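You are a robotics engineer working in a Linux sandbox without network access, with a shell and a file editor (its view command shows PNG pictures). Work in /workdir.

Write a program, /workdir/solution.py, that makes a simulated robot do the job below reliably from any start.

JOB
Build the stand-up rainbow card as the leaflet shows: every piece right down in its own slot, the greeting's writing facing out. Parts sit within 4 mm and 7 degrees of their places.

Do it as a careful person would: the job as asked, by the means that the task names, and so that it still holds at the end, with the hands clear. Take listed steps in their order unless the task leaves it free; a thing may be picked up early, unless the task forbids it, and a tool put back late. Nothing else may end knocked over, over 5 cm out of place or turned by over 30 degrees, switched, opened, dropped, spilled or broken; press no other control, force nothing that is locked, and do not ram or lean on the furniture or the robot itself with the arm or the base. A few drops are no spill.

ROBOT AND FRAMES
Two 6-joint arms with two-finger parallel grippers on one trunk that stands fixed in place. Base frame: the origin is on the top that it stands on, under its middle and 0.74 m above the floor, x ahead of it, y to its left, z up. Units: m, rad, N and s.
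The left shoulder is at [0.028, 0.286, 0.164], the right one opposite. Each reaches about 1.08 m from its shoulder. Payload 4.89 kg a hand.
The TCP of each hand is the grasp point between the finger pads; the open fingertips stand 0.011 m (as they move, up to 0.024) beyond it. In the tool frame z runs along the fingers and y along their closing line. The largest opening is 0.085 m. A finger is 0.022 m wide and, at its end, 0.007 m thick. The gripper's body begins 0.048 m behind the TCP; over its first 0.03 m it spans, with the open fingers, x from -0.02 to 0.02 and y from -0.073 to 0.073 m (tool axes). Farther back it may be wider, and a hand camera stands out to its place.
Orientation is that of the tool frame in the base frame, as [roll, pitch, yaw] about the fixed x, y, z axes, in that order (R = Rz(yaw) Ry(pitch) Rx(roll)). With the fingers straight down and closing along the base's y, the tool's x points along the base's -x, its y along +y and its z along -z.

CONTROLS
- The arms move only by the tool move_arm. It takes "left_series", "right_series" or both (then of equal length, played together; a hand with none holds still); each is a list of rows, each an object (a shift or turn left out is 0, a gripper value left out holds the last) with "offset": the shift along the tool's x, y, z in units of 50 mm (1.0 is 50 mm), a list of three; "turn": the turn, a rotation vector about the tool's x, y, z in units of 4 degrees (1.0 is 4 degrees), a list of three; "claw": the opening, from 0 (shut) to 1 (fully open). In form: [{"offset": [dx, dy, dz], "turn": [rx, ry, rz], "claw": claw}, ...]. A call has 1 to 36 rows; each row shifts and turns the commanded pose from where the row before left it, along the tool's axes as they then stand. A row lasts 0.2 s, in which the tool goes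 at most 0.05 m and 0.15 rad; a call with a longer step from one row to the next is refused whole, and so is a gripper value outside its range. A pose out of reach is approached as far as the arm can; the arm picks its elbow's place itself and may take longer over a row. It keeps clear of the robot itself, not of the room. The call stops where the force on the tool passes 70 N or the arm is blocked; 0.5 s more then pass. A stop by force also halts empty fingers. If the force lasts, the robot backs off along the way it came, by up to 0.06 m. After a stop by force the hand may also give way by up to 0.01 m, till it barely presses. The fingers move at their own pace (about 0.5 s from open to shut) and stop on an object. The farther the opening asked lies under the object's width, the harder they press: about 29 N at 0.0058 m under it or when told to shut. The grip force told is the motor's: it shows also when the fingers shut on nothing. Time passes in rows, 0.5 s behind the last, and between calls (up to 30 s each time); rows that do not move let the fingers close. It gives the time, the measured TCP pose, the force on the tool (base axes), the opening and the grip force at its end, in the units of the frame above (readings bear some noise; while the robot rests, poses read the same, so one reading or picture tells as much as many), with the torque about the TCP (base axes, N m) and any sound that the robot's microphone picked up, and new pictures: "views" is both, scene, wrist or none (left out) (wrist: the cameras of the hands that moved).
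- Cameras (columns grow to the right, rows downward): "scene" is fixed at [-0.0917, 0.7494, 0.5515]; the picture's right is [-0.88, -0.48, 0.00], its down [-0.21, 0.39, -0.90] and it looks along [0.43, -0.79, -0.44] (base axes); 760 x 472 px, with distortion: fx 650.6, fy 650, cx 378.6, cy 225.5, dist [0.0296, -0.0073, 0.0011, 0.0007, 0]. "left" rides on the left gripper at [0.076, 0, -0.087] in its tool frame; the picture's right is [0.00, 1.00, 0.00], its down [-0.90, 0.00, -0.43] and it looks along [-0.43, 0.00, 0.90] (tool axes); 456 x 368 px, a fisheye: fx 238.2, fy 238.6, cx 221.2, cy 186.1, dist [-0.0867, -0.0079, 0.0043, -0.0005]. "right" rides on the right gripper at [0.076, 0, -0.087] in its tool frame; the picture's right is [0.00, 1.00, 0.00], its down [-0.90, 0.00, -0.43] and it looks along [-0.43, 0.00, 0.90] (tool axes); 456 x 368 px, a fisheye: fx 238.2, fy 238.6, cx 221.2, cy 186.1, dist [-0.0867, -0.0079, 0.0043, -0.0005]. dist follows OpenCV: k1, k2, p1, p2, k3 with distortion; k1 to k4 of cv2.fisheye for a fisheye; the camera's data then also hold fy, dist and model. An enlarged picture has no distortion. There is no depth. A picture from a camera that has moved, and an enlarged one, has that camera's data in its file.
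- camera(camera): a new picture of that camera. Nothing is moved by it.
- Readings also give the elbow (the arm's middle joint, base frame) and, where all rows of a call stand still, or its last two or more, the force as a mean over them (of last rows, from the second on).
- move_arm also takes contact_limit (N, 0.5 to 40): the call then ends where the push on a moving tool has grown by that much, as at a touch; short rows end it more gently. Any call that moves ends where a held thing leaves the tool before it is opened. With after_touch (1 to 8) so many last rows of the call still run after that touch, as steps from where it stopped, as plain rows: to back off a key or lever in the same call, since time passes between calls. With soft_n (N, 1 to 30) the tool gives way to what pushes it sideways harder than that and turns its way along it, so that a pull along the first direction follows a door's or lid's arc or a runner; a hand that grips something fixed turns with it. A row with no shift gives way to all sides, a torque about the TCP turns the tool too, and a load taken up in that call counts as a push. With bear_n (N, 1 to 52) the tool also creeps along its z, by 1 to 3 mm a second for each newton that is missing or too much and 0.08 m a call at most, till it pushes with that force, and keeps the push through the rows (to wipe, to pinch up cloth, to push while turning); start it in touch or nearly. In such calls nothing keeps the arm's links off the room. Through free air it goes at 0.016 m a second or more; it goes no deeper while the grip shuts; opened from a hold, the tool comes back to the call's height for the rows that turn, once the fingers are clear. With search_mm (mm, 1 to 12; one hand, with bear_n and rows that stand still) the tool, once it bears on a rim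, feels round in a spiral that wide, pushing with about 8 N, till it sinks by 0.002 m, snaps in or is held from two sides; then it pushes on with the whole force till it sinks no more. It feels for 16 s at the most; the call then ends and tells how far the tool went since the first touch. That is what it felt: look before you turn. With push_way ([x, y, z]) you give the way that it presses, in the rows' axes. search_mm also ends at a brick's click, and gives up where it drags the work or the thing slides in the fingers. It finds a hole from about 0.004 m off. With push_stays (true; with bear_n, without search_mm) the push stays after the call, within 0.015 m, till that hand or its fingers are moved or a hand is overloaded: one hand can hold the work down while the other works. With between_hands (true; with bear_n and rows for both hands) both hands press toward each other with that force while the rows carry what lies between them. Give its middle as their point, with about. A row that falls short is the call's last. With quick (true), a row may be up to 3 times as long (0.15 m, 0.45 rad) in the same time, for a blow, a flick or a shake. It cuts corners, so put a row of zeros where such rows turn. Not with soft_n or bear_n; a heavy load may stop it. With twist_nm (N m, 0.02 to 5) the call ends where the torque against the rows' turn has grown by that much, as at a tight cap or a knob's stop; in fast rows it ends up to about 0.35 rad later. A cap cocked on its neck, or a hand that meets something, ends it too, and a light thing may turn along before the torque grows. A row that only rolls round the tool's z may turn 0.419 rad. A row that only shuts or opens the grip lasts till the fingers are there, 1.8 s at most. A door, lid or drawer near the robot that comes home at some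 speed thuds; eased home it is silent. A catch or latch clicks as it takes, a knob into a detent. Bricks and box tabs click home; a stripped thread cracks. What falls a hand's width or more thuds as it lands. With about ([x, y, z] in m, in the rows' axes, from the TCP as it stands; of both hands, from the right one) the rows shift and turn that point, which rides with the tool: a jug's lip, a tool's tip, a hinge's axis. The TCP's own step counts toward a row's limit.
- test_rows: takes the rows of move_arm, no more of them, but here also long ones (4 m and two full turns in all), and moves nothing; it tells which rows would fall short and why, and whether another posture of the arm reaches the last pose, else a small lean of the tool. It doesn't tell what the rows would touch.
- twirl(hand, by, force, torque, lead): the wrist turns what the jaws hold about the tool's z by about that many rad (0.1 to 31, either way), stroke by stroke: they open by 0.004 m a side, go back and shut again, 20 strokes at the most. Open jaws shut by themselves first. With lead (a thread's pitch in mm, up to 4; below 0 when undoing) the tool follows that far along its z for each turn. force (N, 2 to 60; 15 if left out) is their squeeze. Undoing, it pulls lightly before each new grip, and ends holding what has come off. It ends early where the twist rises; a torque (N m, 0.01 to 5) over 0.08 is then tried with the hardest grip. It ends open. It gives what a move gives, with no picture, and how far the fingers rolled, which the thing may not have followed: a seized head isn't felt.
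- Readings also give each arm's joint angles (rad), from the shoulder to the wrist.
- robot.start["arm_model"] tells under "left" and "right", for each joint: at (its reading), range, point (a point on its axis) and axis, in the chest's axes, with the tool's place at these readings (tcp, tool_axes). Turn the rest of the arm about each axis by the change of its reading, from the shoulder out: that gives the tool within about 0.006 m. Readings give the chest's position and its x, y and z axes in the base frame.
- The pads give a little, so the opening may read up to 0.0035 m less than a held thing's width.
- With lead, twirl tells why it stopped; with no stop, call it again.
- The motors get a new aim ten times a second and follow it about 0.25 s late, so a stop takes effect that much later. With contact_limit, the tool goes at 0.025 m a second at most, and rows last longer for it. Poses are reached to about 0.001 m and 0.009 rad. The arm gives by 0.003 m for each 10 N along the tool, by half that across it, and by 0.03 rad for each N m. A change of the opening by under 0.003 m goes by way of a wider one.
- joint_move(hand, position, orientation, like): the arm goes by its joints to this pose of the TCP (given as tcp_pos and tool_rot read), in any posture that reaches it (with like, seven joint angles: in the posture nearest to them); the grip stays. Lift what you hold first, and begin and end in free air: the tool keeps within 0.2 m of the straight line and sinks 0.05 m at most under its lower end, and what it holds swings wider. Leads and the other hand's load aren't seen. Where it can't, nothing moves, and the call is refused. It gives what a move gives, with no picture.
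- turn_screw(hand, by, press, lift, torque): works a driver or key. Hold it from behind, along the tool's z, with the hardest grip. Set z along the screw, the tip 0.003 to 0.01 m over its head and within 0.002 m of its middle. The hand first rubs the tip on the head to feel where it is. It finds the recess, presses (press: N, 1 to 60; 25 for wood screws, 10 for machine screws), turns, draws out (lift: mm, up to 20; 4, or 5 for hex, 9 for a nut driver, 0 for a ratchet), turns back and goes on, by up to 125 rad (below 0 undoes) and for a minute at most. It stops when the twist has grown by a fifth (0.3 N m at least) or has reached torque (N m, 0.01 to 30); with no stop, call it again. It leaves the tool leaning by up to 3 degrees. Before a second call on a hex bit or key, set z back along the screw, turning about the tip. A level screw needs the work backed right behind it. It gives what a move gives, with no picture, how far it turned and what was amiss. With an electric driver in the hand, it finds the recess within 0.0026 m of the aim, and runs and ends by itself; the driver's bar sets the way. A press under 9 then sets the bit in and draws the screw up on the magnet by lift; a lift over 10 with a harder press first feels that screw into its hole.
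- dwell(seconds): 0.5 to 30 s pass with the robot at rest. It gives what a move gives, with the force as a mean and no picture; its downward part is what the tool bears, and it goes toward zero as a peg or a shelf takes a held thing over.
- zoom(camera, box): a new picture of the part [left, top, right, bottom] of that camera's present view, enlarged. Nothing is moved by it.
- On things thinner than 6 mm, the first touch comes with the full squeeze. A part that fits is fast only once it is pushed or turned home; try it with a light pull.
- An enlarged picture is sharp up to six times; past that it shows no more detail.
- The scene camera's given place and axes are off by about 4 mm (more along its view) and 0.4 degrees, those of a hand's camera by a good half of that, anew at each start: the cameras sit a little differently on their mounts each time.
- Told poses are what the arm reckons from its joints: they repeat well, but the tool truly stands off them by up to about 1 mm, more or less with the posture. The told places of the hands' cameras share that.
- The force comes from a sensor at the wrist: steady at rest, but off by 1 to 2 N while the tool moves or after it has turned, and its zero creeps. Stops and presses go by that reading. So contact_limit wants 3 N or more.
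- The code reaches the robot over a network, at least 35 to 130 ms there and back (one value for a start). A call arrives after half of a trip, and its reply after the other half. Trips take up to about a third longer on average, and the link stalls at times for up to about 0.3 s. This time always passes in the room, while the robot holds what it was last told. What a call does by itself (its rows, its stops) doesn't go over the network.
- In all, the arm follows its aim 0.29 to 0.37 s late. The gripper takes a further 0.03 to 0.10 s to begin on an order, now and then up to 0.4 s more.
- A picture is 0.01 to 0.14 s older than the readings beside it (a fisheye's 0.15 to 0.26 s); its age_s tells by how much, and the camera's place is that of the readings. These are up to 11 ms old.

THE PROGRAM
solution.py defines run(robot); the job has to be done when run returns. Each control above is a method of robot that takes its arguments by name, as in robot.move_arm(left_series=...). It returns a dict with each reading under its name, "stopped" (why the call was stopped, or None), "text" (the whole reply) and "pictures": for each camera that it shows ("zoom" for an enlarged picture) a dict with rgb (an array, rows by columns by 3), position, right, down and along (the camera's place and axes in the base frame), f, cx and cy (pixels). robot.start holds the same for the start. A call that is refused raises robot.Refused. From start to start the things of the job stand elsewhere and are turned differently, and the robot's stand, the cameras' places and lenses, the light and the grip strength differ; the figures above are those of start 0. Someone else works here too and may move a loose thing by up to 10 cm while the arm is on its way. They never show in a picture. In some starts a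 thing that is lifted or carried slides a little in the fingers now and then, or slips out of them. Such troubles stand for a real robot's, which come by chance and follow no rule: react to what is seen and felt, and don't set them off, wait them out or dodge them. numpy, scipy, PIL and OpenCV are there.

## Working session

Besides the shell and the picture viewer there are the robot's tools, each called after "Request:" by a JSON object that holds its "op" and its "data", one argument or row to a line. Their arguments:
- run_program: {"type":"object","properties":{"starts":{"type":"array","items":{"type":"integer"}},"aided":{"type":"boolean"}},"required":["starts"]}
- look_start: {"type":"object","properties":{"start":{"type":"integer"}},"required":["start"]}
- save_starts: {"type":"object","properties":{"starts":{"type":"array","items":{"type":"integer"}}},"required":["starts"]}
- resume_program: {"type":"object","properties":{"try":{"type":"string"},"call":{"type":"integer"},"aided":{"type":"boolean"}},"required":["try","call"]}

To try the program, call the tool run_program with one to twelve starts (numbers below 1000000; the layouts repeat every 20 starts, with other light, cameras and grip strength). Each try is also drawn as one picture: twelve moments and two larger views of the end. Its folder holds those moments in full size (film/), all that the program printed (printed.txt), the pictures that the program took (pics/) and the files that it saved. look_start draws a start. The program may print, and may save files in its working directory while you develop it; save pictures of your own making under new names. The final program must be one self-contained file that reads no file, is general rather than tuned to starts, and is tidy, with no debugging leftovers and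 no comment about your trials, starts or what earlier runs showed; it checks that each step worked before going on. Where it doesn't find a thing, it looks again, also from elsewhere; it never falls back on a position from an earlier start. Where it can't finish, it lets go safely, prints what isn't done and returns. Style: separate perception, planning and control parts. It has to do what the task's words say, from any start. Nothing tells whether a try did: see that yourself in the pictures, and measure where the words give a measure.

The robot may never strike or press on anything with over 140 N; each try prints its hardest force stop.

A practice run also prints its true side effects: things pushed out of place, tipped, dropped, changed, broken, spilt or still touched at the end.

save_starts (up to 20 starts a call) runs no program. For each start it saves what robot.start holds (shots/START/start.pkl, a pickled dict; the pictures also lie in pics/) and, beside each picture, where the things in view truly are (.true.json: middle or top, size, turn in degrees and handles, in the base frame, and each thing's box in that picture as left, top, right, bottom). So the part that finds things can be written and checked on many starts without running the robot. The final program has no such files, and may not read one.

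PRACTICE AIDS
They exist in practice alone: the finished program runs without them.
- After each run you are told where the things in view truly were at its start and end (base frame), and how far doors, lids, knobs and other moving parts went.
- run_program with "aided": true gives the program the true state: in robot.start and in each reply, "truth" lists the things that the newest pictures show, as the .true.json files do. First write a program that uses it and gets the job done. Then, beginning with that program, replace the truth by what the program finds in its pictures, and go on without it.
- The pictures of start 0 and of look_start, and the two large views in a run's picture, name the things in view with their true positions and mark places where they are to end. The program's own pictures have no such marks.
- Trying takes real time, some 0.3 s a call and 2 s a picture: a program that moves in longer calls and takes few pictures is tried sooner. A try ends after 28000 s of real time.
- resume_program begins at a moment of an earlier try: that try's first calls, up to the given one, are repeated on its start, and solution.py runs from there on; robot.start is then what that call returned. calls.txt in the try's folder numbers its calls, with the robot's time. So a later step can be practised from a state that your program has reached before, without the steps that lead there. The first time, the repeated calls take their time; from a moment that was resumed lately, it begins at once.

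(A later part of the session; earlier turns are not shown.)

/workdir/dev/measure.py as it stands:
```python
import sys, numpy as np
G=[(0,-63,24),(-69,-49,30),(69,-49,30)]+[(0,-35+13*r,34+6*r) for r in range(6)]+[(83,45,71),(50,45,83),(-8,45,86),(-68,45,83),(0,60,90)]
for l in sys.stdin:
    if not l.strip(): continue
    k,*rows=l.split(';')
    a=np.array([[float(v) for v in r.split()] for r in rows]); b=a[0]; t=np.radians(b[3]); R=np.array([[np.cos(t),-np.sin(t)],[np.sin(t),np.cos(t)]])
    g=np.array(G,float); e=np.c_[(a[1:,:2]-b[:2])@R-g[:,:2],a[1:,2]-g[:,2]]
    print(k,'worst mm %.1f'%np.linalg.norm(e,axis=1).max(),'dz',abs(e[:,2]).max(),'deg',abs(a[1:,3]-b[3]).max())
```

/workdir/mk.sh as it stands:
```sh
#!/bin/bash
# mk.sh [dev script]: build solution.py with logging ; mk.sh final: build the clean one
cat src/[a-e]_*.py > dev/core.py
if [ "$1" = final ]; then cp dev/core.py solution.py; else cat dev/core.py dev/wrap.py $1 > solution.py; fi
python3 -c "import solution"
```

Request:
{"op": "run_program", "data": {
  "starts": [13332,14333,15334,16335,17336,18337,19338,20339,21340,22341,23342,24343]
}}

```text
start 13332: the program ran to its end; ended at 732 s after 408 calls; force stops 0; side effects: none; picture: runs/032_start13332/film.png
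truly, at the start (base frame, m): slotted card base middle [0.157, -0.007, 0.01], turned 96.0 degrees; greeting banner middle [0.205, -0.244, 0.024], turned -89.0 degrees; paper cloud middle [0.256, -0.196, 0.03], turned -89.0 degrees; paper cloud middle [0.258, -0.29, 0.03], turned -89.0 degrees; purple rainbow arch middle [0.196, 0.257, 0.034], turned -86.0 degrees; blue rainbow arch middle [0.23, 0.259, 0.04], turned -86.0 degrees; green rainbow arch middle [0.264, 0.262, 0.046], turned -86.0 degrees; yellow rainbow arch middle [0.298, 0.264, 0.052], turned -86.0 degrees; orange rainbow arch middle [0.331, 0.267, 0.058], turned -86.0 degrees; red rainbow arch middle [0.365, 0.27, 0.064], turned -86.0 degrees; pink paper balloon middle [0.313, -0.2, 0.071], turned -89.0 degrees; teal paper balloon middle [0.313, -0.284, 0.083], turned -89.0 degrees; purple paper balloon middle [0.373, -0.28, 0.086], turned -89.0 degrees; paper sun middle [0.371, -0.2, 0.083], turned -89.0 degrees; sky panel middle [0.398, 0.272, 0.09], turned -86.0 degrees; rainbow card leaflet middle [0.543, -0.046, 0.133], turned -91.0 degrees
truly, at the end (base frame, m): slotted card base middle [0.158, -0.007, 0.01], turned 96.0 degrees; greeting banner middle [0.221, 0.0, 0.024], turned 96.0 degrees; paper cloud middle [0.215, -0.07, 0.03], turned 96.0 degrees; paper cloud middle [0.2, 0.067, 0.03], turned 96.0 degrees; purple rainbow arch middle [0.193, -0.003, 0.034], turned 96.0 degrees; blue rainbow arch middle [0.18, -0.004, 0.04], turned 96.0 degrees; green rainbow arch middle [0.167, -0.006, 0.046], turned 96.0 degrees; yellow rainbow arch middle [0.155, -0.007, 0.052], turned 96.0 degrees; orange rainbow arch middle [0.14, -0.008, 0.058], turned 96.0 degrees; red rainbow arch middle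 [0.128, -0.01, 0.064], turned 96.0 degrees; pink paper balloon middle [0.105, 0.071, 0.071], turned 96.0 degrees; teal paper balloon middle [0.11, 0.038, 0.083], turned 96.0 degrees; purple paper balloon middle [0.115, -0.02, 0.086], turned 96.0 degrees; paper sun middle [0.122, -0.079, 0.083], turned 96.0 degrees; sky panel middle [0.1, -0.013, 0.09], turned 96.0 degrees; wide drying rack middle [0.298, 0.264, 0.01], turned -86.0 degrees
The card is built.

start 14333: the program ran to its end; ended at 666 s after 395 calls; force stops 0; side effects: none; picture: runs/032_start14333/film.png
truly, at the start (base frame, m): slotted card base middle [0.242, 0.069, 0.01], turned -41.0 degrees; greeting banner middle [0.27, -0.196, 0.024], turned -88.0 degrees; paper cloud middle [0.32, -0.147, 0.03], turned -88.0 degrees; paper cloud middle [0.323, -0.241, 0.03], turned -88.0 degrees; purple rainbow arch middle [0.245, 0.314, 0.034], turned -89.0 degrees; blue rainbow arch middle [0.279, 0.314, 0.04], turned -89.0 degrees; green rainbow arch middle [0.313, 0.315, 0.046], turned -89.0 degrees; yellow rainbow arch middle [0.347, 0.315, 0.052], turned -89.0 degrees; orange rainbow arch middle [0.381, 0.316, 0.058], turned -89.0 degrees; red rainbow arch middle [0.415, 0.316, 0.064], turned -89.0 degrees; pink paper balloon middle [0.377, -0.15, 0.071], turned -88.0 degrees; teal paper balloon middle [0.379, -0.234, 0.083], turned -88.0 degrees; purple paper balloon middle [0.438, -0.229, 0.086], turned -88.0 degrees; paper sun middle [0.435, -0.15, 0.083], turned -88.0 degrees; sky panel middle [0.448, 0.317, 0.09], turned -89.0 degrees; rainbow card leaflet middle [0.591, 0.03, 0.133], turned -90.0 degrees
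truly, at the end (base frame, m): slotted card base middle [0.24, 0.066, 0.01], turned -42.0 degrees; greeting banner middle [0.197, 0.02, 0.024], turned -42.0 degrees; paper cloud middle [0.155, 0.076, 0.03], turned -42.0 degrees; paper cloud middle [0.258, -0.016, 0.03], turned -42.0 degrees; purple rainbow arch middle [0.216, 0.04, 0.034], turned -42.0 degrees; blue rainbow arch middle [0.225, 0.05, 0.04], turned -42.0 degrees; green rainbow arch middle [0.233, 0.06, 0.046], turned -42.0 degrees; yellow rainbow arch middle [0.242, 0.069, 0.052], turned -42.0 degrees; orange rainbow arch middle [0.25, 0.078, 0.058], turned -42.0 degrees; red rainbow arch middle [0.26, 0.09, 0.064], turned -42.0 degrees; pink paper balloon middle [0.332, 0.045, 0.071], turned -42.0 degrees; teal paper balloon middle [0.307, 0.066, 0.083], turned -42.0 degrees; purple paper balloon middle [0.265, 0.106, 0.086], turned -42.0 degrees; paper sun middle [0.22, 0.146, 0.083], turned -42.0 degrees; sky panel middle [0.279, 0.111, 0.09], turned -42.0 degrees; wide drying rack middle [0.347, 0.315, 0.01], turned -89.0 degrees
The card is built.

start 15334: the program ran to its end; ended at 712 s after 406 calls; force stops 0; side effects: none; picture: runs/032_start15334/film.png
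truly, at the start (base frame, m): slotted card base middle [0.207, -0.06, 0.01], turned -28.0 degrees; greeting banner middle [0.209, -0.321, 0.024], turned -84.0 degrees; paper cloud middle [0.256, -0.268, 0.03], turned -84.0 degrees; paper cloud middle [0.266, -0.362, 0.03], turned -84.0 degrees; purple rainbow arch middle [0.195, 0.21, 0.034], turned -84.0 degrees; blue rainbow arch middle [0.229, 0.214, 0.04], turned -84.0 degrees; green rainbow arch middle [0.263, 0.217, 0.046], turned -84.0 degrees; yellow rainbow arch middle [0.297, 0.221, 0.052], turned -84.0 degrees; orange rainbow arch middle [0.331, 0.224, 0.058], turned -84.0 degrees; red rainbow arch middle [0.364, 0.228, 0.064], turned -84.0 degrees; pink paper balloon middle [0.313, -0.267, 0.071], turned -84.0 degrees; teal paper balloon middle [0.32, -0.351, 0.083], turned -84.0 degrees; purple paper balloon middle [0.38, -0.342, 0.086], turned -84.0 degrees; paper sun middle [0.371, -0.263, 0.083], turned -84.0 degrees; sky panel middle [0.397, 0.231, 0.09], turned -84.0 degrees; rainbow card leaflet middle [0.55, -0.023, 0.133], turned -86.0 degrees
truly, at the end (base frame, m): slotted card base middle [0.205, -0.063, 0.01], turned -30.0 degrees; greeting banner middle [0.174, -0.118, 0.024], turned -30.0 degrees; paper cloud middle [0.121, -0.071, 0.03], turned -30.0 degrees; paper cloud middle [0.241, -0.14, 0.03], turned -30.0 degrees; purple rainbow arch middle [0.188, -0.093, 0.034], turned -30.0 degrees; blue rainbow arch middle [0.195, -0.082, 0.04], turned -30.0 degrees; green rainbow arch middle [0.201, -0.071, 0.046], turned -30.0 degrees; yellow rainbow arch middle [0.208, -0.059, 0.052], turned -30.0 degrees; orange rainbow arch middle [0.214, -0.047, 0.058], turned -30.0 degrees;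 red rainbow arch middle [0.221, -0.036, 0.064], turned -30.0 degrees; pink paper balloon middle [0.3, -0.064, 0.071], turned -30.0 degrees; teal paper balloon middle [0.271, -0.049, 0.083], turned -30.0 degrees; purple paper balloon middle [0.22, -0.02, 0.086], turned -30.0 degrees; paper sun middle [0.169, 0.01, 0.083], turned -30.0 degrees; sky panel middle [0.235, -0.011, 0.09], turned -30.0 degrees; narrow drying rack middle [0.294, -0.311, 0.01], turned -84.0 degrees
The card is built.

start 16335: the program ran to its end; ended at 797 s after 465 calls; force stops 0; side effects: none; picture: runs/032_start16335/film.png
truly, at the start (base frame, m): slotted card base middle [0.148, 0.212, 0.01], turned -136.0 degrees; greeting banner middle [0.255, -0.045, 0.024], turned -90.0 degrees; paper cloud middle [0.307, 0.002, 0.03], turned -90.0 degrees; paper cloud middle [0.307, -0.092, 0.03], turned -90.0 degrees; purple rainbow arch middle [0.238, 0.46, 0.034], turned -90.0 degrees; blue rainbow arch middle [0.272, 0.46, 0.04], turned -90.0 degrees; green rainbow arch middle [0.306, 0.46, 0.046], turned -90.0 degrees; yellow rainbow arch middle [0.34, 0.46, 0.052], turned -90.0 degrees; orange rainbow arch middle [0.374, 0.46, 0.058], turned -90.0 degrees; red rainbow arch middle [0.408, 0.46, 0.064], turned -90.0 degrees; pink paper balloon middle [0.364, -0.003, 0.071], turned -90.0 degrees; teal paper balloon middle [0.363, -0.087, 0.083], turned -90.0 degrees; purple paper balloon middle [0.422, -0.085, 0.086], turned -90.0 degrees; paper sun middle [0.422, -0.005, 0.083], turned -90.0 degrees; sky panel middle [0.441, 0.46, 0.09], turned -90.0 degrees; rainbow card leaflet middle [0.584, 0.191, 0.133], turned -88.0 degrees
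truly, at the end (base frame, m): slotted card base middle [0.146, 0.215, 0.01], turned -135.0 degrees; greeting banner middle [0.102, 0.259, 0.024], turned -135.0 degrees; paper cloud middle [0.161, 0.298, 0.03], turned -135.0 degrees; paper cloud middle [0.063, 0.2, 0.03], turned -135.0 degrees; purple rainbow arch middle [0.122, 0.24, 0.034], turned -135.0 degrees; blue rainbow arch middle [0.131, 0.23, 0.04], turned -135.0 degrees; green rainbow arch middle [0.14, 0.221, 0.046], turned -135.0 degrees; yellow rainbow arch middle [0.149, 0.212, 0.052], turned -135.0 degrees; orange rainbow arch middle [0.157, 0.203, 0.058], turned -135.0 degrees; red rainbow arch middle [0.169, 0.193, 0.064], turned -135.0 degrees; pink paper balloon middle [0.119, 0.125, 0.071], turned -135.0 degrees; teal paper balloon middle [0.143, 0.148, 0.083], turned -135.0 degrees; purple paper balloon middle [0.184, 0.189, 0.086], turned -135.0 degrees; paper sun middle [0.227, 0.231, 0.083], turned -135.0 degrees; sky panel middle [0.189, 0.173, 0.09], turned -135.0 degrees; rainbow card leaflet middle [0.584, 0.191, 0.133], turned -88.0 degrees
The orange arch: it was not felt to be right down.
The card is built.

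start 17336: the program ran to its end; ended at 734 s after 405 calls; force stops 0; side effects: none; picture: runs/032_start17336/film.png
truly, at the start (base frame, m): slotted card base middle [0.311, -0.032, 0.01], turned 4.0 degrees; greeting banner middle [0.266, -0.262, 0.024], turned -87.0 degrees; paper cloud middle [0.316, -0.213, 0.03], turned -87.0 degrees; paper cloud middle [0.32, -0.307, 0.03], turned -87.0 degrees; purple rainbow arch middle [0.238, 0.238, 0.034], turned -88.0 degrees; blue rainbow arch middle [0.272, 0.239, 0.04], turned -88.0 degrees; green rainbow arch middle [0.306, 0.24, 0.046], turned -88.0 degrees; yellow rainbow arch middle [0.34, 0.242, 0.052], turned -88.0 degrees; orange rainbow arch middle [0.374, 0.243, 0.058], turned -88.0 degrees; red rainbow arch middle [0.408, 0.244, 0.064], turned -88.0 degrees; pink paper balloon middle [0.373, -0.215, 0.071], turned -87.0 degrees; teal paper balloon middle [0.376, -0.299, 0.083], turned -87.0 degrees; purple paper balloon middle [0.435, -0.294, 0.086], turned -87.0 degrees; paper sun middle [0.432, -0.214, 0.083], turned -87.0 degrees; sky panel middle [0.441, 0.245, 0.09], turned -88.0 degrees; rainbow card leaflet middle [0.602, 0.074, 0.133], turned -87.0 degrees
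truly, at the end (base frame, m): slotted card base middle [0.312, -0.036, 0.01], turned 3.0 degrees; greeting banner middle [0.315, -0.099, 0.024], turned 3.0 degrees; paper cloud middle [0.245, -0.088, 0.03], turned 3.0 degrees; paper cloud middle [0.383, -0.082, 0.03], turned 3.0 degrees; purple rainbow arch middle [0.313, -0.071, 0.034], turned 3.0 degrees; blue rainbow arch middle [0.313, -0.058, 0.04], turned 3.0 degrees; green rainbow arch middle [0.312, -0.045, 0.046], turned 3.0 degrees; yellow rainbow arch middle [0.312, -0.032, 0.052], turned 3.0 degrees; orange rainbow arch middle [0.311, -0.02, 0.058], turned 3.0 degrees; red rainbow arch middle [0.31, -0.005, 0.064], turned 3.0 degrees; pink paper balloon middle [0.392, 0.013, 0.071], turned 3.0 degrees; teal paper balloon middle [0.359, 0.011, 0.083], turned 3.0 degrees; purple paper balloon middle [0.301, 0.009, 0.086], turned 3.0 degrees; paper sun middle [0.241, 0.006, 0.083], turned 3.0 degrees; sky panel middle [0.309, 0.024, 0.09], turned 3.0 degrees; narrow drying rack middle [0.351, -0.258, 0.01], turned -87.0 degrees
The card is built.

start 18337: the program ran to its end; ended at 897 s after 494 calls; force stops 0; side effects: none; picture: runs/032_start18337/film.png
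truly, at the start (base frame, m): slotted card base middle [0.204, -0.005, 0.01], turned 81.0 degrees; greeting banner middle [0.26, -0.252, 0.024], turned -90.0 degrees; paper cloud middle [0.312, -0.205, 0.03], turned -90.0 degrees; paper cloud middle [0.312, -0.299, 0.03], turned -90.0 degrees; purple rainbow arch middle [0.238, 0.263, 0.034], turned -87.0 degrees; blue rainbow arch middle [0.272, 0.265, 0.04], turned -87.0 degrees; green rainbow arch middle [0.306, 0.267, 0.046], turned -87.0 degrees; yellow rainbow arch middle [0.34, 0.268, 0.052], turned -87.0 degrees; orange rainbow arch middle [0.374, 0.27, 0.058], turned -87.0 degrees; red rainbow arch middle [0.408, 0.272, 0.064], turned -87.0 degrees; pink paper balloon middle [0.368, -0.21, 0.071], turned -90.0 degrees; teal paper balloon middle [0.367, -0.294, 0.083], turned -90.0 degrees; purple paper balloon middle [0.427, -0.292, 0.086], turned -90.0 degrees; paper sun middle [0.427, -0.212, 0.083], turned -90.0 degrees; sky panel middle [0.44, 0.274, 0.09], turned -87.0 degrees; rainbow card leaflet middle [0.589, -0.055, 0.133], turned -86.0 degrees
truly, at the end (base frame, m): slotted card base middle [0.208, -0.005, 0.01], turned 82.0 degrees; greeting banner middle [0.27, -0.015, 0.024], turned 82.0 degrees; paper cloud middle [0.247, -0.08, 0.03], turned 82.0 degrees; paper cloud middle [0.266, 0.056, 0.03], turned 82.0 degrees; purple rainbow arch middle [0.243, -0.011, 0.034], turned 82.0 degrees; blue rainbow arch middle [0.23, -0.009, 0.04], turned 82.0 degrees; green rainbow arch middle [0.218, -0.007, 0.046], turned 82.0 degrees; yellow rainbow arch middle [0.204, -0.005, 0.052], turned 82.0 degrees; orange rainbow arch middle [0.191, -0.003, 0.058], turned 82.0 degrees; red rainbow arch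 middle [0.177, -0.002, 0.064], turned 82.0 degrees; pink paper balloon middle [0.174, 0.083, 0.071], turned 82.0 degrees; teal paper balloon middle [0.172, 0.05, 0.083], turned 82.0 degrees; purple paper balloon middle [0.162, -0.008, 0.086], turned 82.0 degrees; paper sun middle [0.154, -0.067, 0.083], turned 82.0 degrees; sky panel middle [0.149, 0.003, 0.09], turned 82.0 degrees; wide drying rack middle [0.34, 0.269, 0.01], turned -87.0 degrees
The yellow arch: it slipped out of the fingers.
The card is built.

start 19338: the program ran to its end; ended at 962 s after 536 calls; force stops 0; side effects: none; picture: runs/032_start19338/film.png
truly, at the start (base frame, m): slotted card base middle [0.331, 0.13, 0.01], turned -8.0 degrees; greeting banner middle [0.265, -0.133, 0.024], turned -90.0 degrees; paper cloud middle [0.317, -0.086, 0.03], turned -90.0 degrees; paper cloud middle [0.318, -0.18, 0.03], turned -90.0 degrees; purple rainbow arch middle [0.239, 0.422, 0.034], turned -88.0 degrees; blue rainbow arch middle [0.273, 0.424, 0.04], turned -88.0 degrees; green rainbow arch middle [0.307, 0.425, 0.046], turned -88.0 degrees; yellow rainbow arch middle [0.341, 0.426, 0.052], turned -88.0 degrees; orange rainbow arch middle [0.375, 0.427, 0.058], turned -88.0 degrees; red rainbow arch middle [0.409, 0.428, 0.064], turned -88.0 degrees; pink paper balloon middle [0.374, -0.09, 0.071], turned -90.0 degrees; teal paper balloon middle [0.373, -0.174, 0.083], turned -90.0 degrees; purple paper balloon middle [0.433, -0.172, 0.086], turned -90.0 degrees; paper sun middle [0.433, -0.092, 0.083], turned -90.0 degrees; sky panel middle [0.442, 0.43, 0.09], turned -88.0 degrees; rainbow card leaflet middle [0.607, 0.097, 0.133], turned -93.0 degrees
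truly, at the end (base frame, m): slotted card base middle [0.333, 0.128, 0.01], turned -9.0 degrees; greeting banner middle [0.323, 0.066, 0.024], turned -9.0 degrees; paper cloud middle [0.258, 0.09, 0.03], turned -9.0 degrees; paper cloud middle [0.394, 0.069, 0.03], turned -9.0 degrees; purple rainbow arch middle [0.328, 0.094, 0.034], turned -9.0 degrees; blue rainbow arch middle [0.33, 0.107, 0.04], turned -9.0 degrees; green rainbow arch middle [0.332, 0.119, 0.046], turned -9.0 degrees; yellow rainbow arch middle [0.334, 0.133, 0.052], turned -9.0 degrees; orange rainbow arch middle [0.336, 0.145, 0.058], turned -9.0 degrees; red rainbow arch middle [0.338, 0.159, 0.064], turned -9.0 degrees; pink paper balloon middle [0.422, 0.16, 0.071], turned -9.0 degrees; teal paper balloon middle [0.389, 0.165, 0.083], turned -9.0 degrees; purple paper balloon middle [0.332, 0.174, 0.086], turned -9.0 degrees; paper sun middle [0.273, 0.183, 0.083], turned -9.0 degrees; sky panel middle [0.342, 0.188, 0.09], turned -9.0 degrees; wide drying rack middle [0.341, 0.426, 0.01], turned -88.0 degrees
The card is built.

start 20339: the program ran to its end; ended at 785 s after 429 calls; force stops 0; side effects: none; picture: runs/032_start20339/film.png
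truly, at the start (base frame, m): slotted card base middle [0.314, 0.105, 0.01], turned 56.0 degrees; greeting banner middle [0.255, -0.145, 0.024], turned -91.0 degrees; paper cloud middle [0.307, -0.099, 0.03], turned -91.0 degrees; paper cloud middle [0.306, -0.192, 0.03], turned -91.0 degrees; purple rainbow arch middle [0.238, 0.36, 0.034], turned -90.0 degrees; blue rainbow arch middle [0.272, 0.36, 0.04], turned -90.0 degrees; green rainbow arch middle [0.306, 0.36, 0.046], turned -90.0 degrees; yellow rainbow arch middle [0.34, 0.36, 0.052], turned -90.0 degrees; orange rainbow arch middle [0.374, 0.36, 0.058], turned -90.0 degrees; red rainbow arch middle [0.408, 0.36, 0.064], turned -90.0 degrees; pink paper balloon middle [0.364, -0.104, 0.071], turned -91.0 degrees; teal paper balloon middle [0.361, -0.188, 0.083], turned -91.0 degrees; purple paper balloon middle [0.421, -0.187, 0.086], turned -91.0 degrees; paper sun middle [0.423, -0.107, 0.083], turned -91.0 degrees; sky panel middle [0.441, 0.36, 0.09], turned -90.0 degrees; rainbow card leaflet middle [0.579, 0.062, 0.133], turned -92.0 degrees
truly, at the end (base frame, m): slotted card base middle [0.316, 0.102, 0.01], turned 57.0 degrees; greeting banner middle [0.369, 0.067, 0.024], turned 57.0 degrees; paper cloud middle [0.319, 0.017, 0.03], turned 57.0 degrees; paper cloud middle [0.395, 0.133, 0.03], turned 57.0 degrees; purple rainbow arch middle [0.345, 0.083, 0.034], turned 57.0 degrees; blue rainbow arch middle [0.334, 0.09, 0.04], turned 57.0 degrees; green rainbow arch middle [0.323, 0.097, 0.046], turned 57.0 degrees; yellow rainbow arch middle [0.312, 0.104, 0.052], turned 57.0 degrees; orange rainbow arch middle [0.301, 0.111, 0.058], turned 57.0 degrees; red rainbow arch middle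 [0.29, 0.119, 0.064], turned 57.0 degrees; pink paper balloon middle [0.324, 0.195, 0.071], turned 57.0 degrees; teal paper balloon middle [0.305, 0.168, 0.083], turned 57.0 degrees; purple paper balloon middle [0.272, 0.12, 0.086], turned 57.0 degrees; paper sun middle [0.241, 0.069, 0.083], turned 57.0 degrees; sky panel middle [0.265, 0.135, 0.09], turned 57.0 degrees; wide drying rack middle [0.34, 0.36, 0.01], turned -90.0 degrees
The card is built.

start 21340: the program ran to its end; ended at 730 s after 420 calls; force stops 0; side effects: none; picture: runs/032_start21340/film.png
truly, at the start (base frame, m): slotted card base middle [0.238, -0.045, 0.01], turned 6.0 degrees; greeting banner middle [0.262, -0.277, 0.024], turned -84.0 degrees; paper cloud middle [0.309, -0.225, 0.03], turned -84.0 degrees; paper cloud middle [0.319, -0.319, 0.03], turned -84.0 degrees; purple rainbow arch middle [0.238, 0.267, 0.034], turned -87.0 degrees; blue rainbow arch middle [0.272, 0.269, 0.04], turned -87.0 degrees; green rainbow arch middle [0.306, 0.271, 0.046], turned -87.0 degrees; yellow rainbow arch middle [0.34, 0.272, 0.052], turned -87.0 degrees; orange rainbow arch middle [0.374, 0.274, 0.058], turned -87.0 degrees; red rainbow arch middle [0.408, 0.276, 0.064], turned -87.0 degrees; pink paper balloon middle [0.366, -0.224, 0.071], turned -84.0 degrees; teal paper balloon middle [0.373, -0.308, 0.083], turned -84.0 degrees; purple paper balloon middle [0.433, -0.3, 0.086], turned -84.0 degrees; paper sun middle [0.424, -0.22, 0.083], turned -84.0 degrees; sky panel middle [0.44, 0.278, 0.09], turned -87.0 degrees; rainbow card leaflet middle [0.605, -0.018, 0.133], turned -93.0 degrees
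truly, at the end (base frame, m): slotted card base middle [0.235, -0.043, 0.01], turned 6.0 degrees; greeting banner middle [0.241, -0.106, 0.024], turned 6.0 degrees; paper cloud middle [0.171, -0.099, 0.03], turned 6.0 degrees; paper cloud middle [0.309, -0.085, 0.03], turned 6.0 degrees; purple rainbow arch middle [0.239, -0.078, 0.034], turned 6.0 degrees; blue rainbow arch middle [0.237, -0.065, 0.04], turned 6.0 degrees; green rainbow arch middle [0.236, -0.052, 0.046], turned 6.0 degrees; yellow rainbow arch middle [0.234, -0.039, 0.052], turned 6.0 degrees; orange rainbow arch middle [0.233, -0.025, 0.058], turned 6.0 degrees; red rainbow arch middle [0.232, -0.012, 0.064], turned 6.0 degrees; pink paper balloon middle [0.313, 0.011, 0.071], turned 6.0 degrees; teal paper balloon middle [0.281, 0.006, 0.083], turned 6.0 degrees; purple paper balloon middle [0.223, 0.001, 0.086], turned 6.0 degrees; paper sun middle [0.163, -0.003, 0.083], turned 6.0 degrees; sky panel middle [0.229, 0.015, 0.09], turned 6.0 degrees; wide drying rack middle [0.34, 0.272, 0.01], turned -87.0 degrees
The card is built.

start 22341: the program ran to its end; ended at 796 s after 430 calls; force stops 0; side effects: none; picture: runs/032_start22341/film.png
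truly, at the start (base frame, m): slotted card base middle [0.308, 0.114, 0.01], turned 80.0 degrees; greeting banner middle [0.21, -0.144, 0.024], turned -91.0 degrees; paper cloud middle [0.263, -0.098, 0.03], turned -91.0 degrees; paper cloud middle [0.261, -0.192, 0.03], turned -91.0 degrees; purple rainbow arch middle [0.193, 0.387, 0.034], turned -80.0 degrees; blue rainbow arch middle [0.226, 0.393, 0.04], turned -80.0 degrees; green rainbow arch middle [0.26, 0.398, 0.046], turned -80.0 degrees; yellow rainbow arch middle [0.293, 0.404, 0.052], turned -80.0 degrees; orange rainbow arch middle [0.327, 0.41, 0.058], turned -80.0 degrees; red rainbow arch middle [0.36, 0.416, 0.064], turned -80.0 degrees; pink paper balloon middle [0.319, -0.104, 0.071], turned -91.0 degrees; teal paper balloon middle [0.316, -0.188, 0.083], turned -91.0 degrees; purple paper balloon middle [0.376, -0.187, 0.086], turned -91.0 degrees; paper sun middle [0.378, -0.107, 0.083], turned -91.0 degrees; sky panel middle [0.393, 0.421, 0.09], turned -80.0 degrees; rainbow card leaflet middle [0.546, 0.123, 0.133], turned -89.0 degrees
truly, at the end (base frame, m): slotted card base middle [0.311, 0.113, 0.01], turned 79.0 degrees; greeting banner middle [0.373, 0.101, 0.024], turned 79.0 degrees; paper cloud middle [0.346, 0.036, 0.03], turned 79.0 degrees; paper cloud middle [0.372, 0.171, 0.03], turned 79.0 degrees; purple rainbow arch middle [0.345, 0.106, 0.034], turned 79.0 degrees; blue rainbow arch middle [0.332, 0.108, 0.04], turned 79.0 degrees; green rainbow arch middle [0.32, 0.111, 0.046], turned 79.0 degrees; yellow rainbow arch middle [0.307, 0.114, 0.052], turned 79.0 degrees; orange rainbow arch middle [0.295, 0.116, 0.058], turned 79.0 degrees; red rainbow arch middle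 [0.28, 0.118, 0.064], turned 79.0 degrees; pink paper balloon middle [0.282, 0.203, 0.071], turned 79.0 degrees; teal paper balloon middle [0.276, 0.17, 0.083], turned 79.0 degrees; purple paper balloon middle [0.267, 0.113, 0.086], turned 79.0 degrees; paper sun middle [0.254, 0.055, 0.083], turned 79.0 degrees; sky panel middle [0.252, 0.124, 0.09], turned 79.0 degrees; rainbow card leaflet middle [0.546, 0.123, 0.133], turned -89.0 degrees
The card is built.

start 23342: the program ran to its end; ended at 1001 s after 535 calls; force stops 0; side effects: none; picture: runs/032_start23342/film.png
truly, at the start (base frame, m): slotted card base middle [0.212, 0.085, 0.01], turned 4.0 degrees; greeting banner middle [0.263, -0.202, 0.024], turned -91.0 degrees; paper cloud middle [0.316, -0.156, 0.03], turned -91.0 degrees; paper cloud middle [0.315, -0.25, 0.03], turned -91.0 degrees; purple rainbow arch middle [0.238, 0.31, 0.034], turned -90.0 degrees; blue rainbow arch middle [0.272, 0.31, 0.04], turned -90.0 degrees; green rainbow arch middle [0.306, 0.31, 0.046], turned -90.0 degrees; yellow rainbow arch middle [0.34, 0.31, 0.052], turned -90.0 degrees; orange rainbow arch middle [0.374, 0.31, 0.058], turned -90.0 degrees; red rainbow arch middle [0.408, 0.31, 0.064], turned -90.0 degrees; pink paper balloon middle [0.372, -0.161, 0.071], turned -91.0 degrees; teal paper balloon middle [0.37, -0.245, 0.083], turned -91.0 degrees; purple paper balloon middle [0.43, -0.244, 0.086], turned -91.0 degrees; paper sun middle [0.431, -0.164, 0.083], turned -91.0 degrees; sky panel middle [0.441, 0.31, 0.09], turned -90.0 degrees; rainbow card leaflet middle [0.594, 0.098, 0.133], turned -88.0 degrees
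truly, at the end (base frame, m): slotted card base middle [0.214, 0.082, 0.01], turned 3.0 degrees; greeting banner middle [0.217, 0.019, 0.024], turned 3.0 degrees; paper cloud middle [0.148, 0.029, 0.03], turned 3.0 degrees; paper cloud middle [0.285, 0.037, 0.03], turned 3.0 degrees; purple rainbow arch middle [0.216, 0.047, 0.034], turned 3.0 degrees; blue rainbow arch middle [0.215, 0.06, 0.04], turned -177.0 degrees; green rainbow arch middle [0.214, 0.073, 0.046], turned 3.0 degrees; yellow rainbow arch middle [0.213, 0.086, 0.052], turned 3.0 degrees; orange rainbow arch middle [0.213, 0.099, 0.058], turned 3.0 degrees; red rainbow arch middle [0.212, 0.112, 0.064], turned 3.0 degrees; pink paper balloon middle [0.294, 0.133, 0.071], turned 3.0 degrees; teal paper balloon middle [0.261, 0.128, 0.083], turned 3.0 degrees; purple paper balloon middle [0.203, 0.127, 0.086], turned 3.0 degrees; paper sun middle [0.143, 0.121, 0.083], turned 3.0 degrees; sky panel middle [0.21, 0.142, 0.09], turned 3.0 degrees; wide drying rack middle [0.34, 0.31, 0.01], turned -90.0 degrees
The blue arch: it slipped out of the fingers.
The blue arch: it slipped out of the fingers.
The card is built.

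start 24343: the program ran to its end; ended at 741 s after 418 calls; force stops 0; side effects: none; picture: runs/032_start24343/film.png
truly, at the start (base frame, m): slotted card base middle [0.195, 0.027, 0.01], turned 72.0 degrees; greeting banner middle [0.206, -0.204, 0.024], turned -93.0 degrees; paper cloud middle [0.261, -0.16, 0.03], turned -93.0 degrees; paper cloud middle [0.256, -0.253, 0.03], turned -93.0 degrees; purple rainbow arch middle [0.188, 0.335, 0.034], turned -95.0 degrees; blue rainbow arch middle [0.222, 0.332, 0.04], turned -95.0 degrees; green rainbow arch middle [0.256, 0.329, 0.046], turned -95.0 degrees; yellow rainbow arch middle [0.29, 0.326, 0.052], turned -95.0 degrees; orange rainbow arch middle [0.324, 0.323, 0.058], turned -95.0 degrees; red rainbow arch middle [0.358, 0.32, 0.064], turned -95.0 degrees; pink paper balloon middle [0.317, -0.167, 0.071], turned -93.0 degrees; teal paper balloon middle [0.311, -0.251, 0.083], turned -93.0 degrees; purple paper balloon middle [0.371, -0.253, 0.086], turned -93.0 degrees; paper sun middle [0.376, -0.173, 0.083], turned -93.0 degrees; sky panel middle [0.39, 0.317, 0.09], turned -95.0 degrees; rainbow card leaflet middle [0.54, 0.074, 0.133], turned -89.0 degrees
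truly, at the end (base frame, m): slotted card base middle [0.196, 0.027, 0.01], turned 73.0 degrees; greeting banner middle [0.256, 0.008, 0.024], turned 73.0 degrees; paper cloud middle [0.222, -0.054, 0.03], turned 73.0 degrees; paper cloud middle [0.263, 0.078, 0.03], turned 73.0 degrees; purple rainbow arch middle [0.229, 0.016, 0.034], turned 73.0 degrees; blue rainbow arch middle [0.217, 0.02, 0.04], turned 73.0 degrees; green rainbow arch middle [0.204, 0.024, 0.046], turned 72.0 degrees; yellow rainbow arch middle [0.192, 0.028, 0.052], turned 73.0 degrees; orange rainbow arch middle [0.179, 0.032, 0.058], turned 73.0 degrees; red rainbow arch middle [0.168, 0.035, 0.064], turned 73.0 degrees; pink paper balloon middle [0.176, 0.119, 0.071], turned 73.0 degrees; teal paper balloon middle [0.168, 0.088, 0.083], turned 73.0 degrees; purple paper balloon middle [0.15, 0.032, 0.086], turned 73.0 degrees; paper sun middle [0.132, -0.025, 0.083], turned 73.0 degrees; sky panel middle [0.139, 0.045, 0.09], turned 73.0 degrees; wide drying rack middle [0.29, 0.326, 0.01], turned -95.0 degrees
The card is built.
```

```bash
cd /workdir; python3 dev/measure.py <<'E'
13332;158 -7 10 96;221 0 24 96;215 -70 30 96;200 67 30 96;193 -3 34 96;180 -4 40 96;167 -6 46 96;155 -7 52 96;140 -8 58 96;128 -10 64 96;105 71 71 96;110 38 83 96;115 -20 86 96;122 -79 83 96;100 -13 90 96
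14333;240 66 10 -42;197 20 24 -42;155 76 30 -42;258 -16 30 -42;216 40 34 -42;225 50 40 -42;233 60 46 -42;242 69 52 -42;250 78 58 -42;260 90 64 -42;332 45 71 -42;307 66 83 -42;265 106 86 -42;220 146 83 -42;279 111 90 -42
15334;205 -63 10 -30;174 -118 24 -30;121 -71 30 -30;241 -140 30 -30;188 -93 34 -30;195 -82 40 -30;201 -71 46 -30;208 -59 52 -30;214 -47 58 -30;221 -36 64 -30;300 -64 71 -30;271 -49 83 -30;220 -20 86 -30;169 10 83 -30;235 -11 90 -30
16335;146 215 10 -135;102 259 24 -135;161 298 30 -135;63 200 30 -135;122 240 34 -135;131 230 40 -135;140 221 46 -135;149 212 52 -135;157 203 58 -135;169 193 64 -135;119 125 71 -135;143 148 83 -135;184 189 86 -135;227 231 83 -135;189 173 90 -135
17336;312 -36 10 3;315 -99 24 3;245 -88 30 3;383 -82 30 3;313 -71 34 3;313 -58 40 3;312 -45 46 3;312 -32 52 3;311 -20 58 3;310 -5 64 3;392 13 71 3;359 11 83 3;301 9 86 3;241 6 83 3;309 24 90 3
18337;208 -5 10 82;270 -15 24 82;247 -80 30 82;266 56 30 82;243 -11 34 82;230 -9 40 82;218 -7 46 82;204 -5 52 82;191 -3 58 82;177 -2 64 82;174 83 71 82;172 50 83 82;162 -8 86 82;154 -67 83 82;149 3 90 82
19338;333 128 10 -9;323 66 24 -9;258 90 30 -9;394 69 30 -9;328 94 34 -9;330 107 40 -9;332 119 46 -9;334 133 52 -9;336 145 58 -9;338 159 64 -9;422 160 71 -9;389 165 83 -9;332 174 86 -9;273 183 83 -9;342 188 90 -9
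20339;316 102 10 57;369 67 24 57;319 17 30 57;395 133 30 57;345 83 34 57;334 90 40 57;323 97 46 57;312 104 52 57;301 111 58 57;290 119 64 57;324 195 71 57;305 168 83 57;272 120 86 57;241 69 83 57;265 135 90 57
21340;235 -43 10 6;241 -106 24 6;171 -99 30 6;309 -85 30 6;239 -78 34 6;237 -65 40 6;236 -52 46 6;234 -39 52 6;233 -25 58 6;232 -12 64 6;313 11 71 6;281 6 83 6;223 1 86 6;163 -3 83 6;229 15 90 6
22341;311 113 10 79;373 101 24 79;346 36 30 79;372 171 30 79;345 106 34 79;332 108 40 79;320 111 46 79;307 114 52 79;295 116 58 79;280 118 64 79;282 203 71 79;276 170 83 79;267 113 86 79;254 55 83 79;252 124 90 79
23342;214 82 10 3;217 19 24 3;148 29 30 3;285 37 30 3;216 47 34 3;215 60 40 -177;214 73 46 3;213 86 52 3;213 99 58 3;212 112 64 3;294 133 71 3;261 128 83 3;203 127 86 3;143 121 83 3;210 142 90 3
24343;196 27 10 73;256 8 24 73;222 -54 30 73;263 78 30 73;229 16 34 73;217 20 40 73;204 24 46 72;192 28 52 73;179 32 58 73;168 35 64 73;176 119 71 73;168 88 83 73;150 32 86 73;132 -25 83 73;139 45 90 73
E
```

```text
13332 worst mm 2.0 dz 0.0 deg 0.0
14333 worst mm 1.7 dz 0.0 deg 0.0
15334 worst mm 1.6 dz 0.0 deg 0.0
16335 worst mm 2.0 dz 0.0 deg 0.0
17336 worst mm 1.1 dz 0.0 deg 0.0
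18337 worst mm 1.8 dz 0.0 deg 0.0
19338 worst mm 1.4 dz 0.0 deg 0.0
20339 worst mm 1.9 dz 0.0 deg 0.0
21340 worst mm 2.4 dz 0.0 deg 0.0
22341 worst mm 1.9 dz 0.0 deg 0.0
23342 worst mm 2.5 dz 0.0 deg 180.0
24343 worst mm 1.3 dz 0.0 deg 1.0
```

View /workdir/runs/032_start23342/film.png

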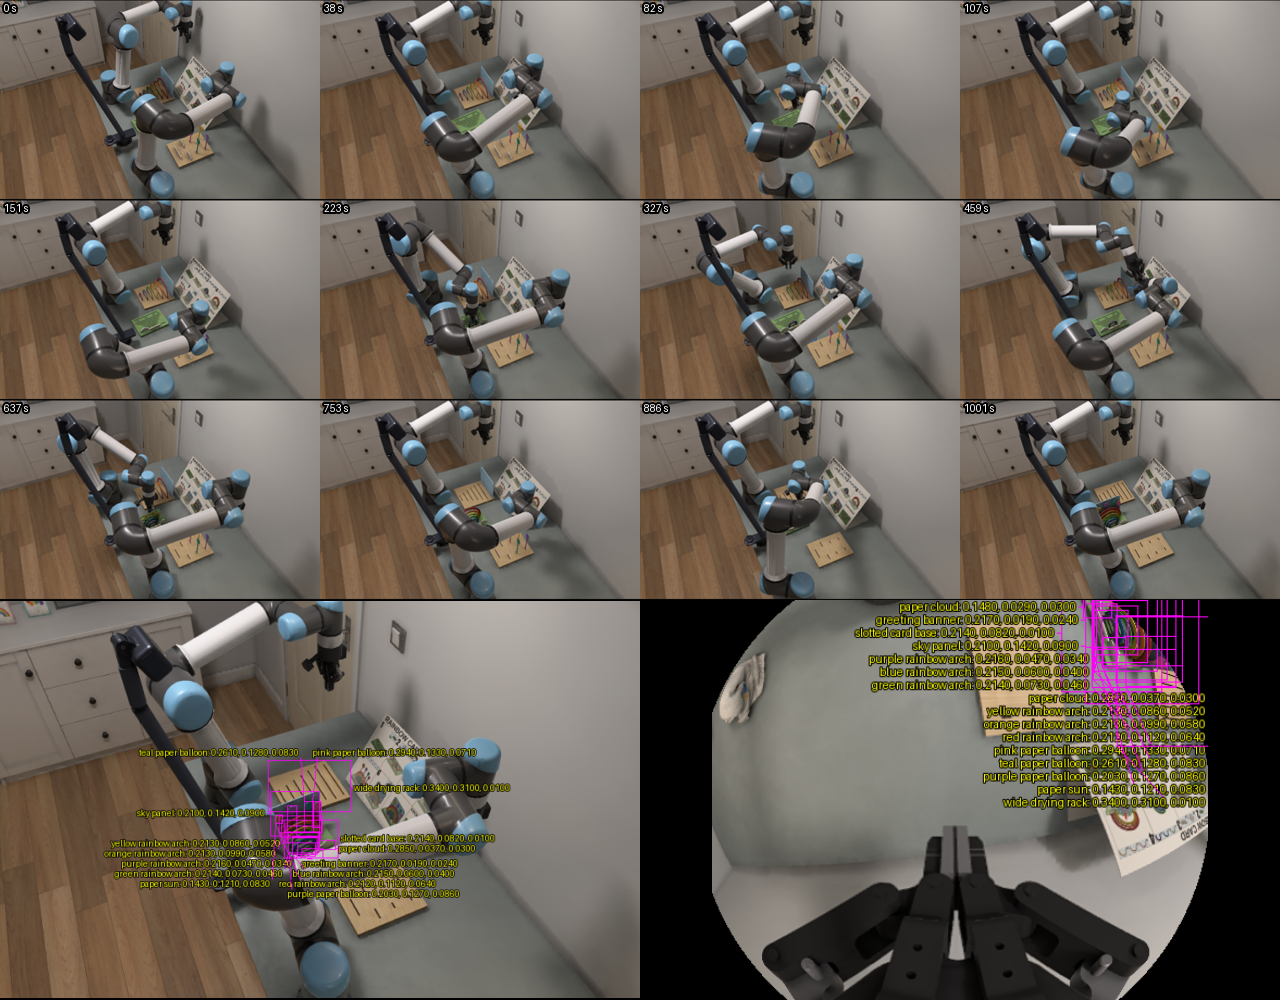

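```bash
cd /workdir && cp solution.py dev/final_032.py && ./mk.sh
```

```text
(no output)
```

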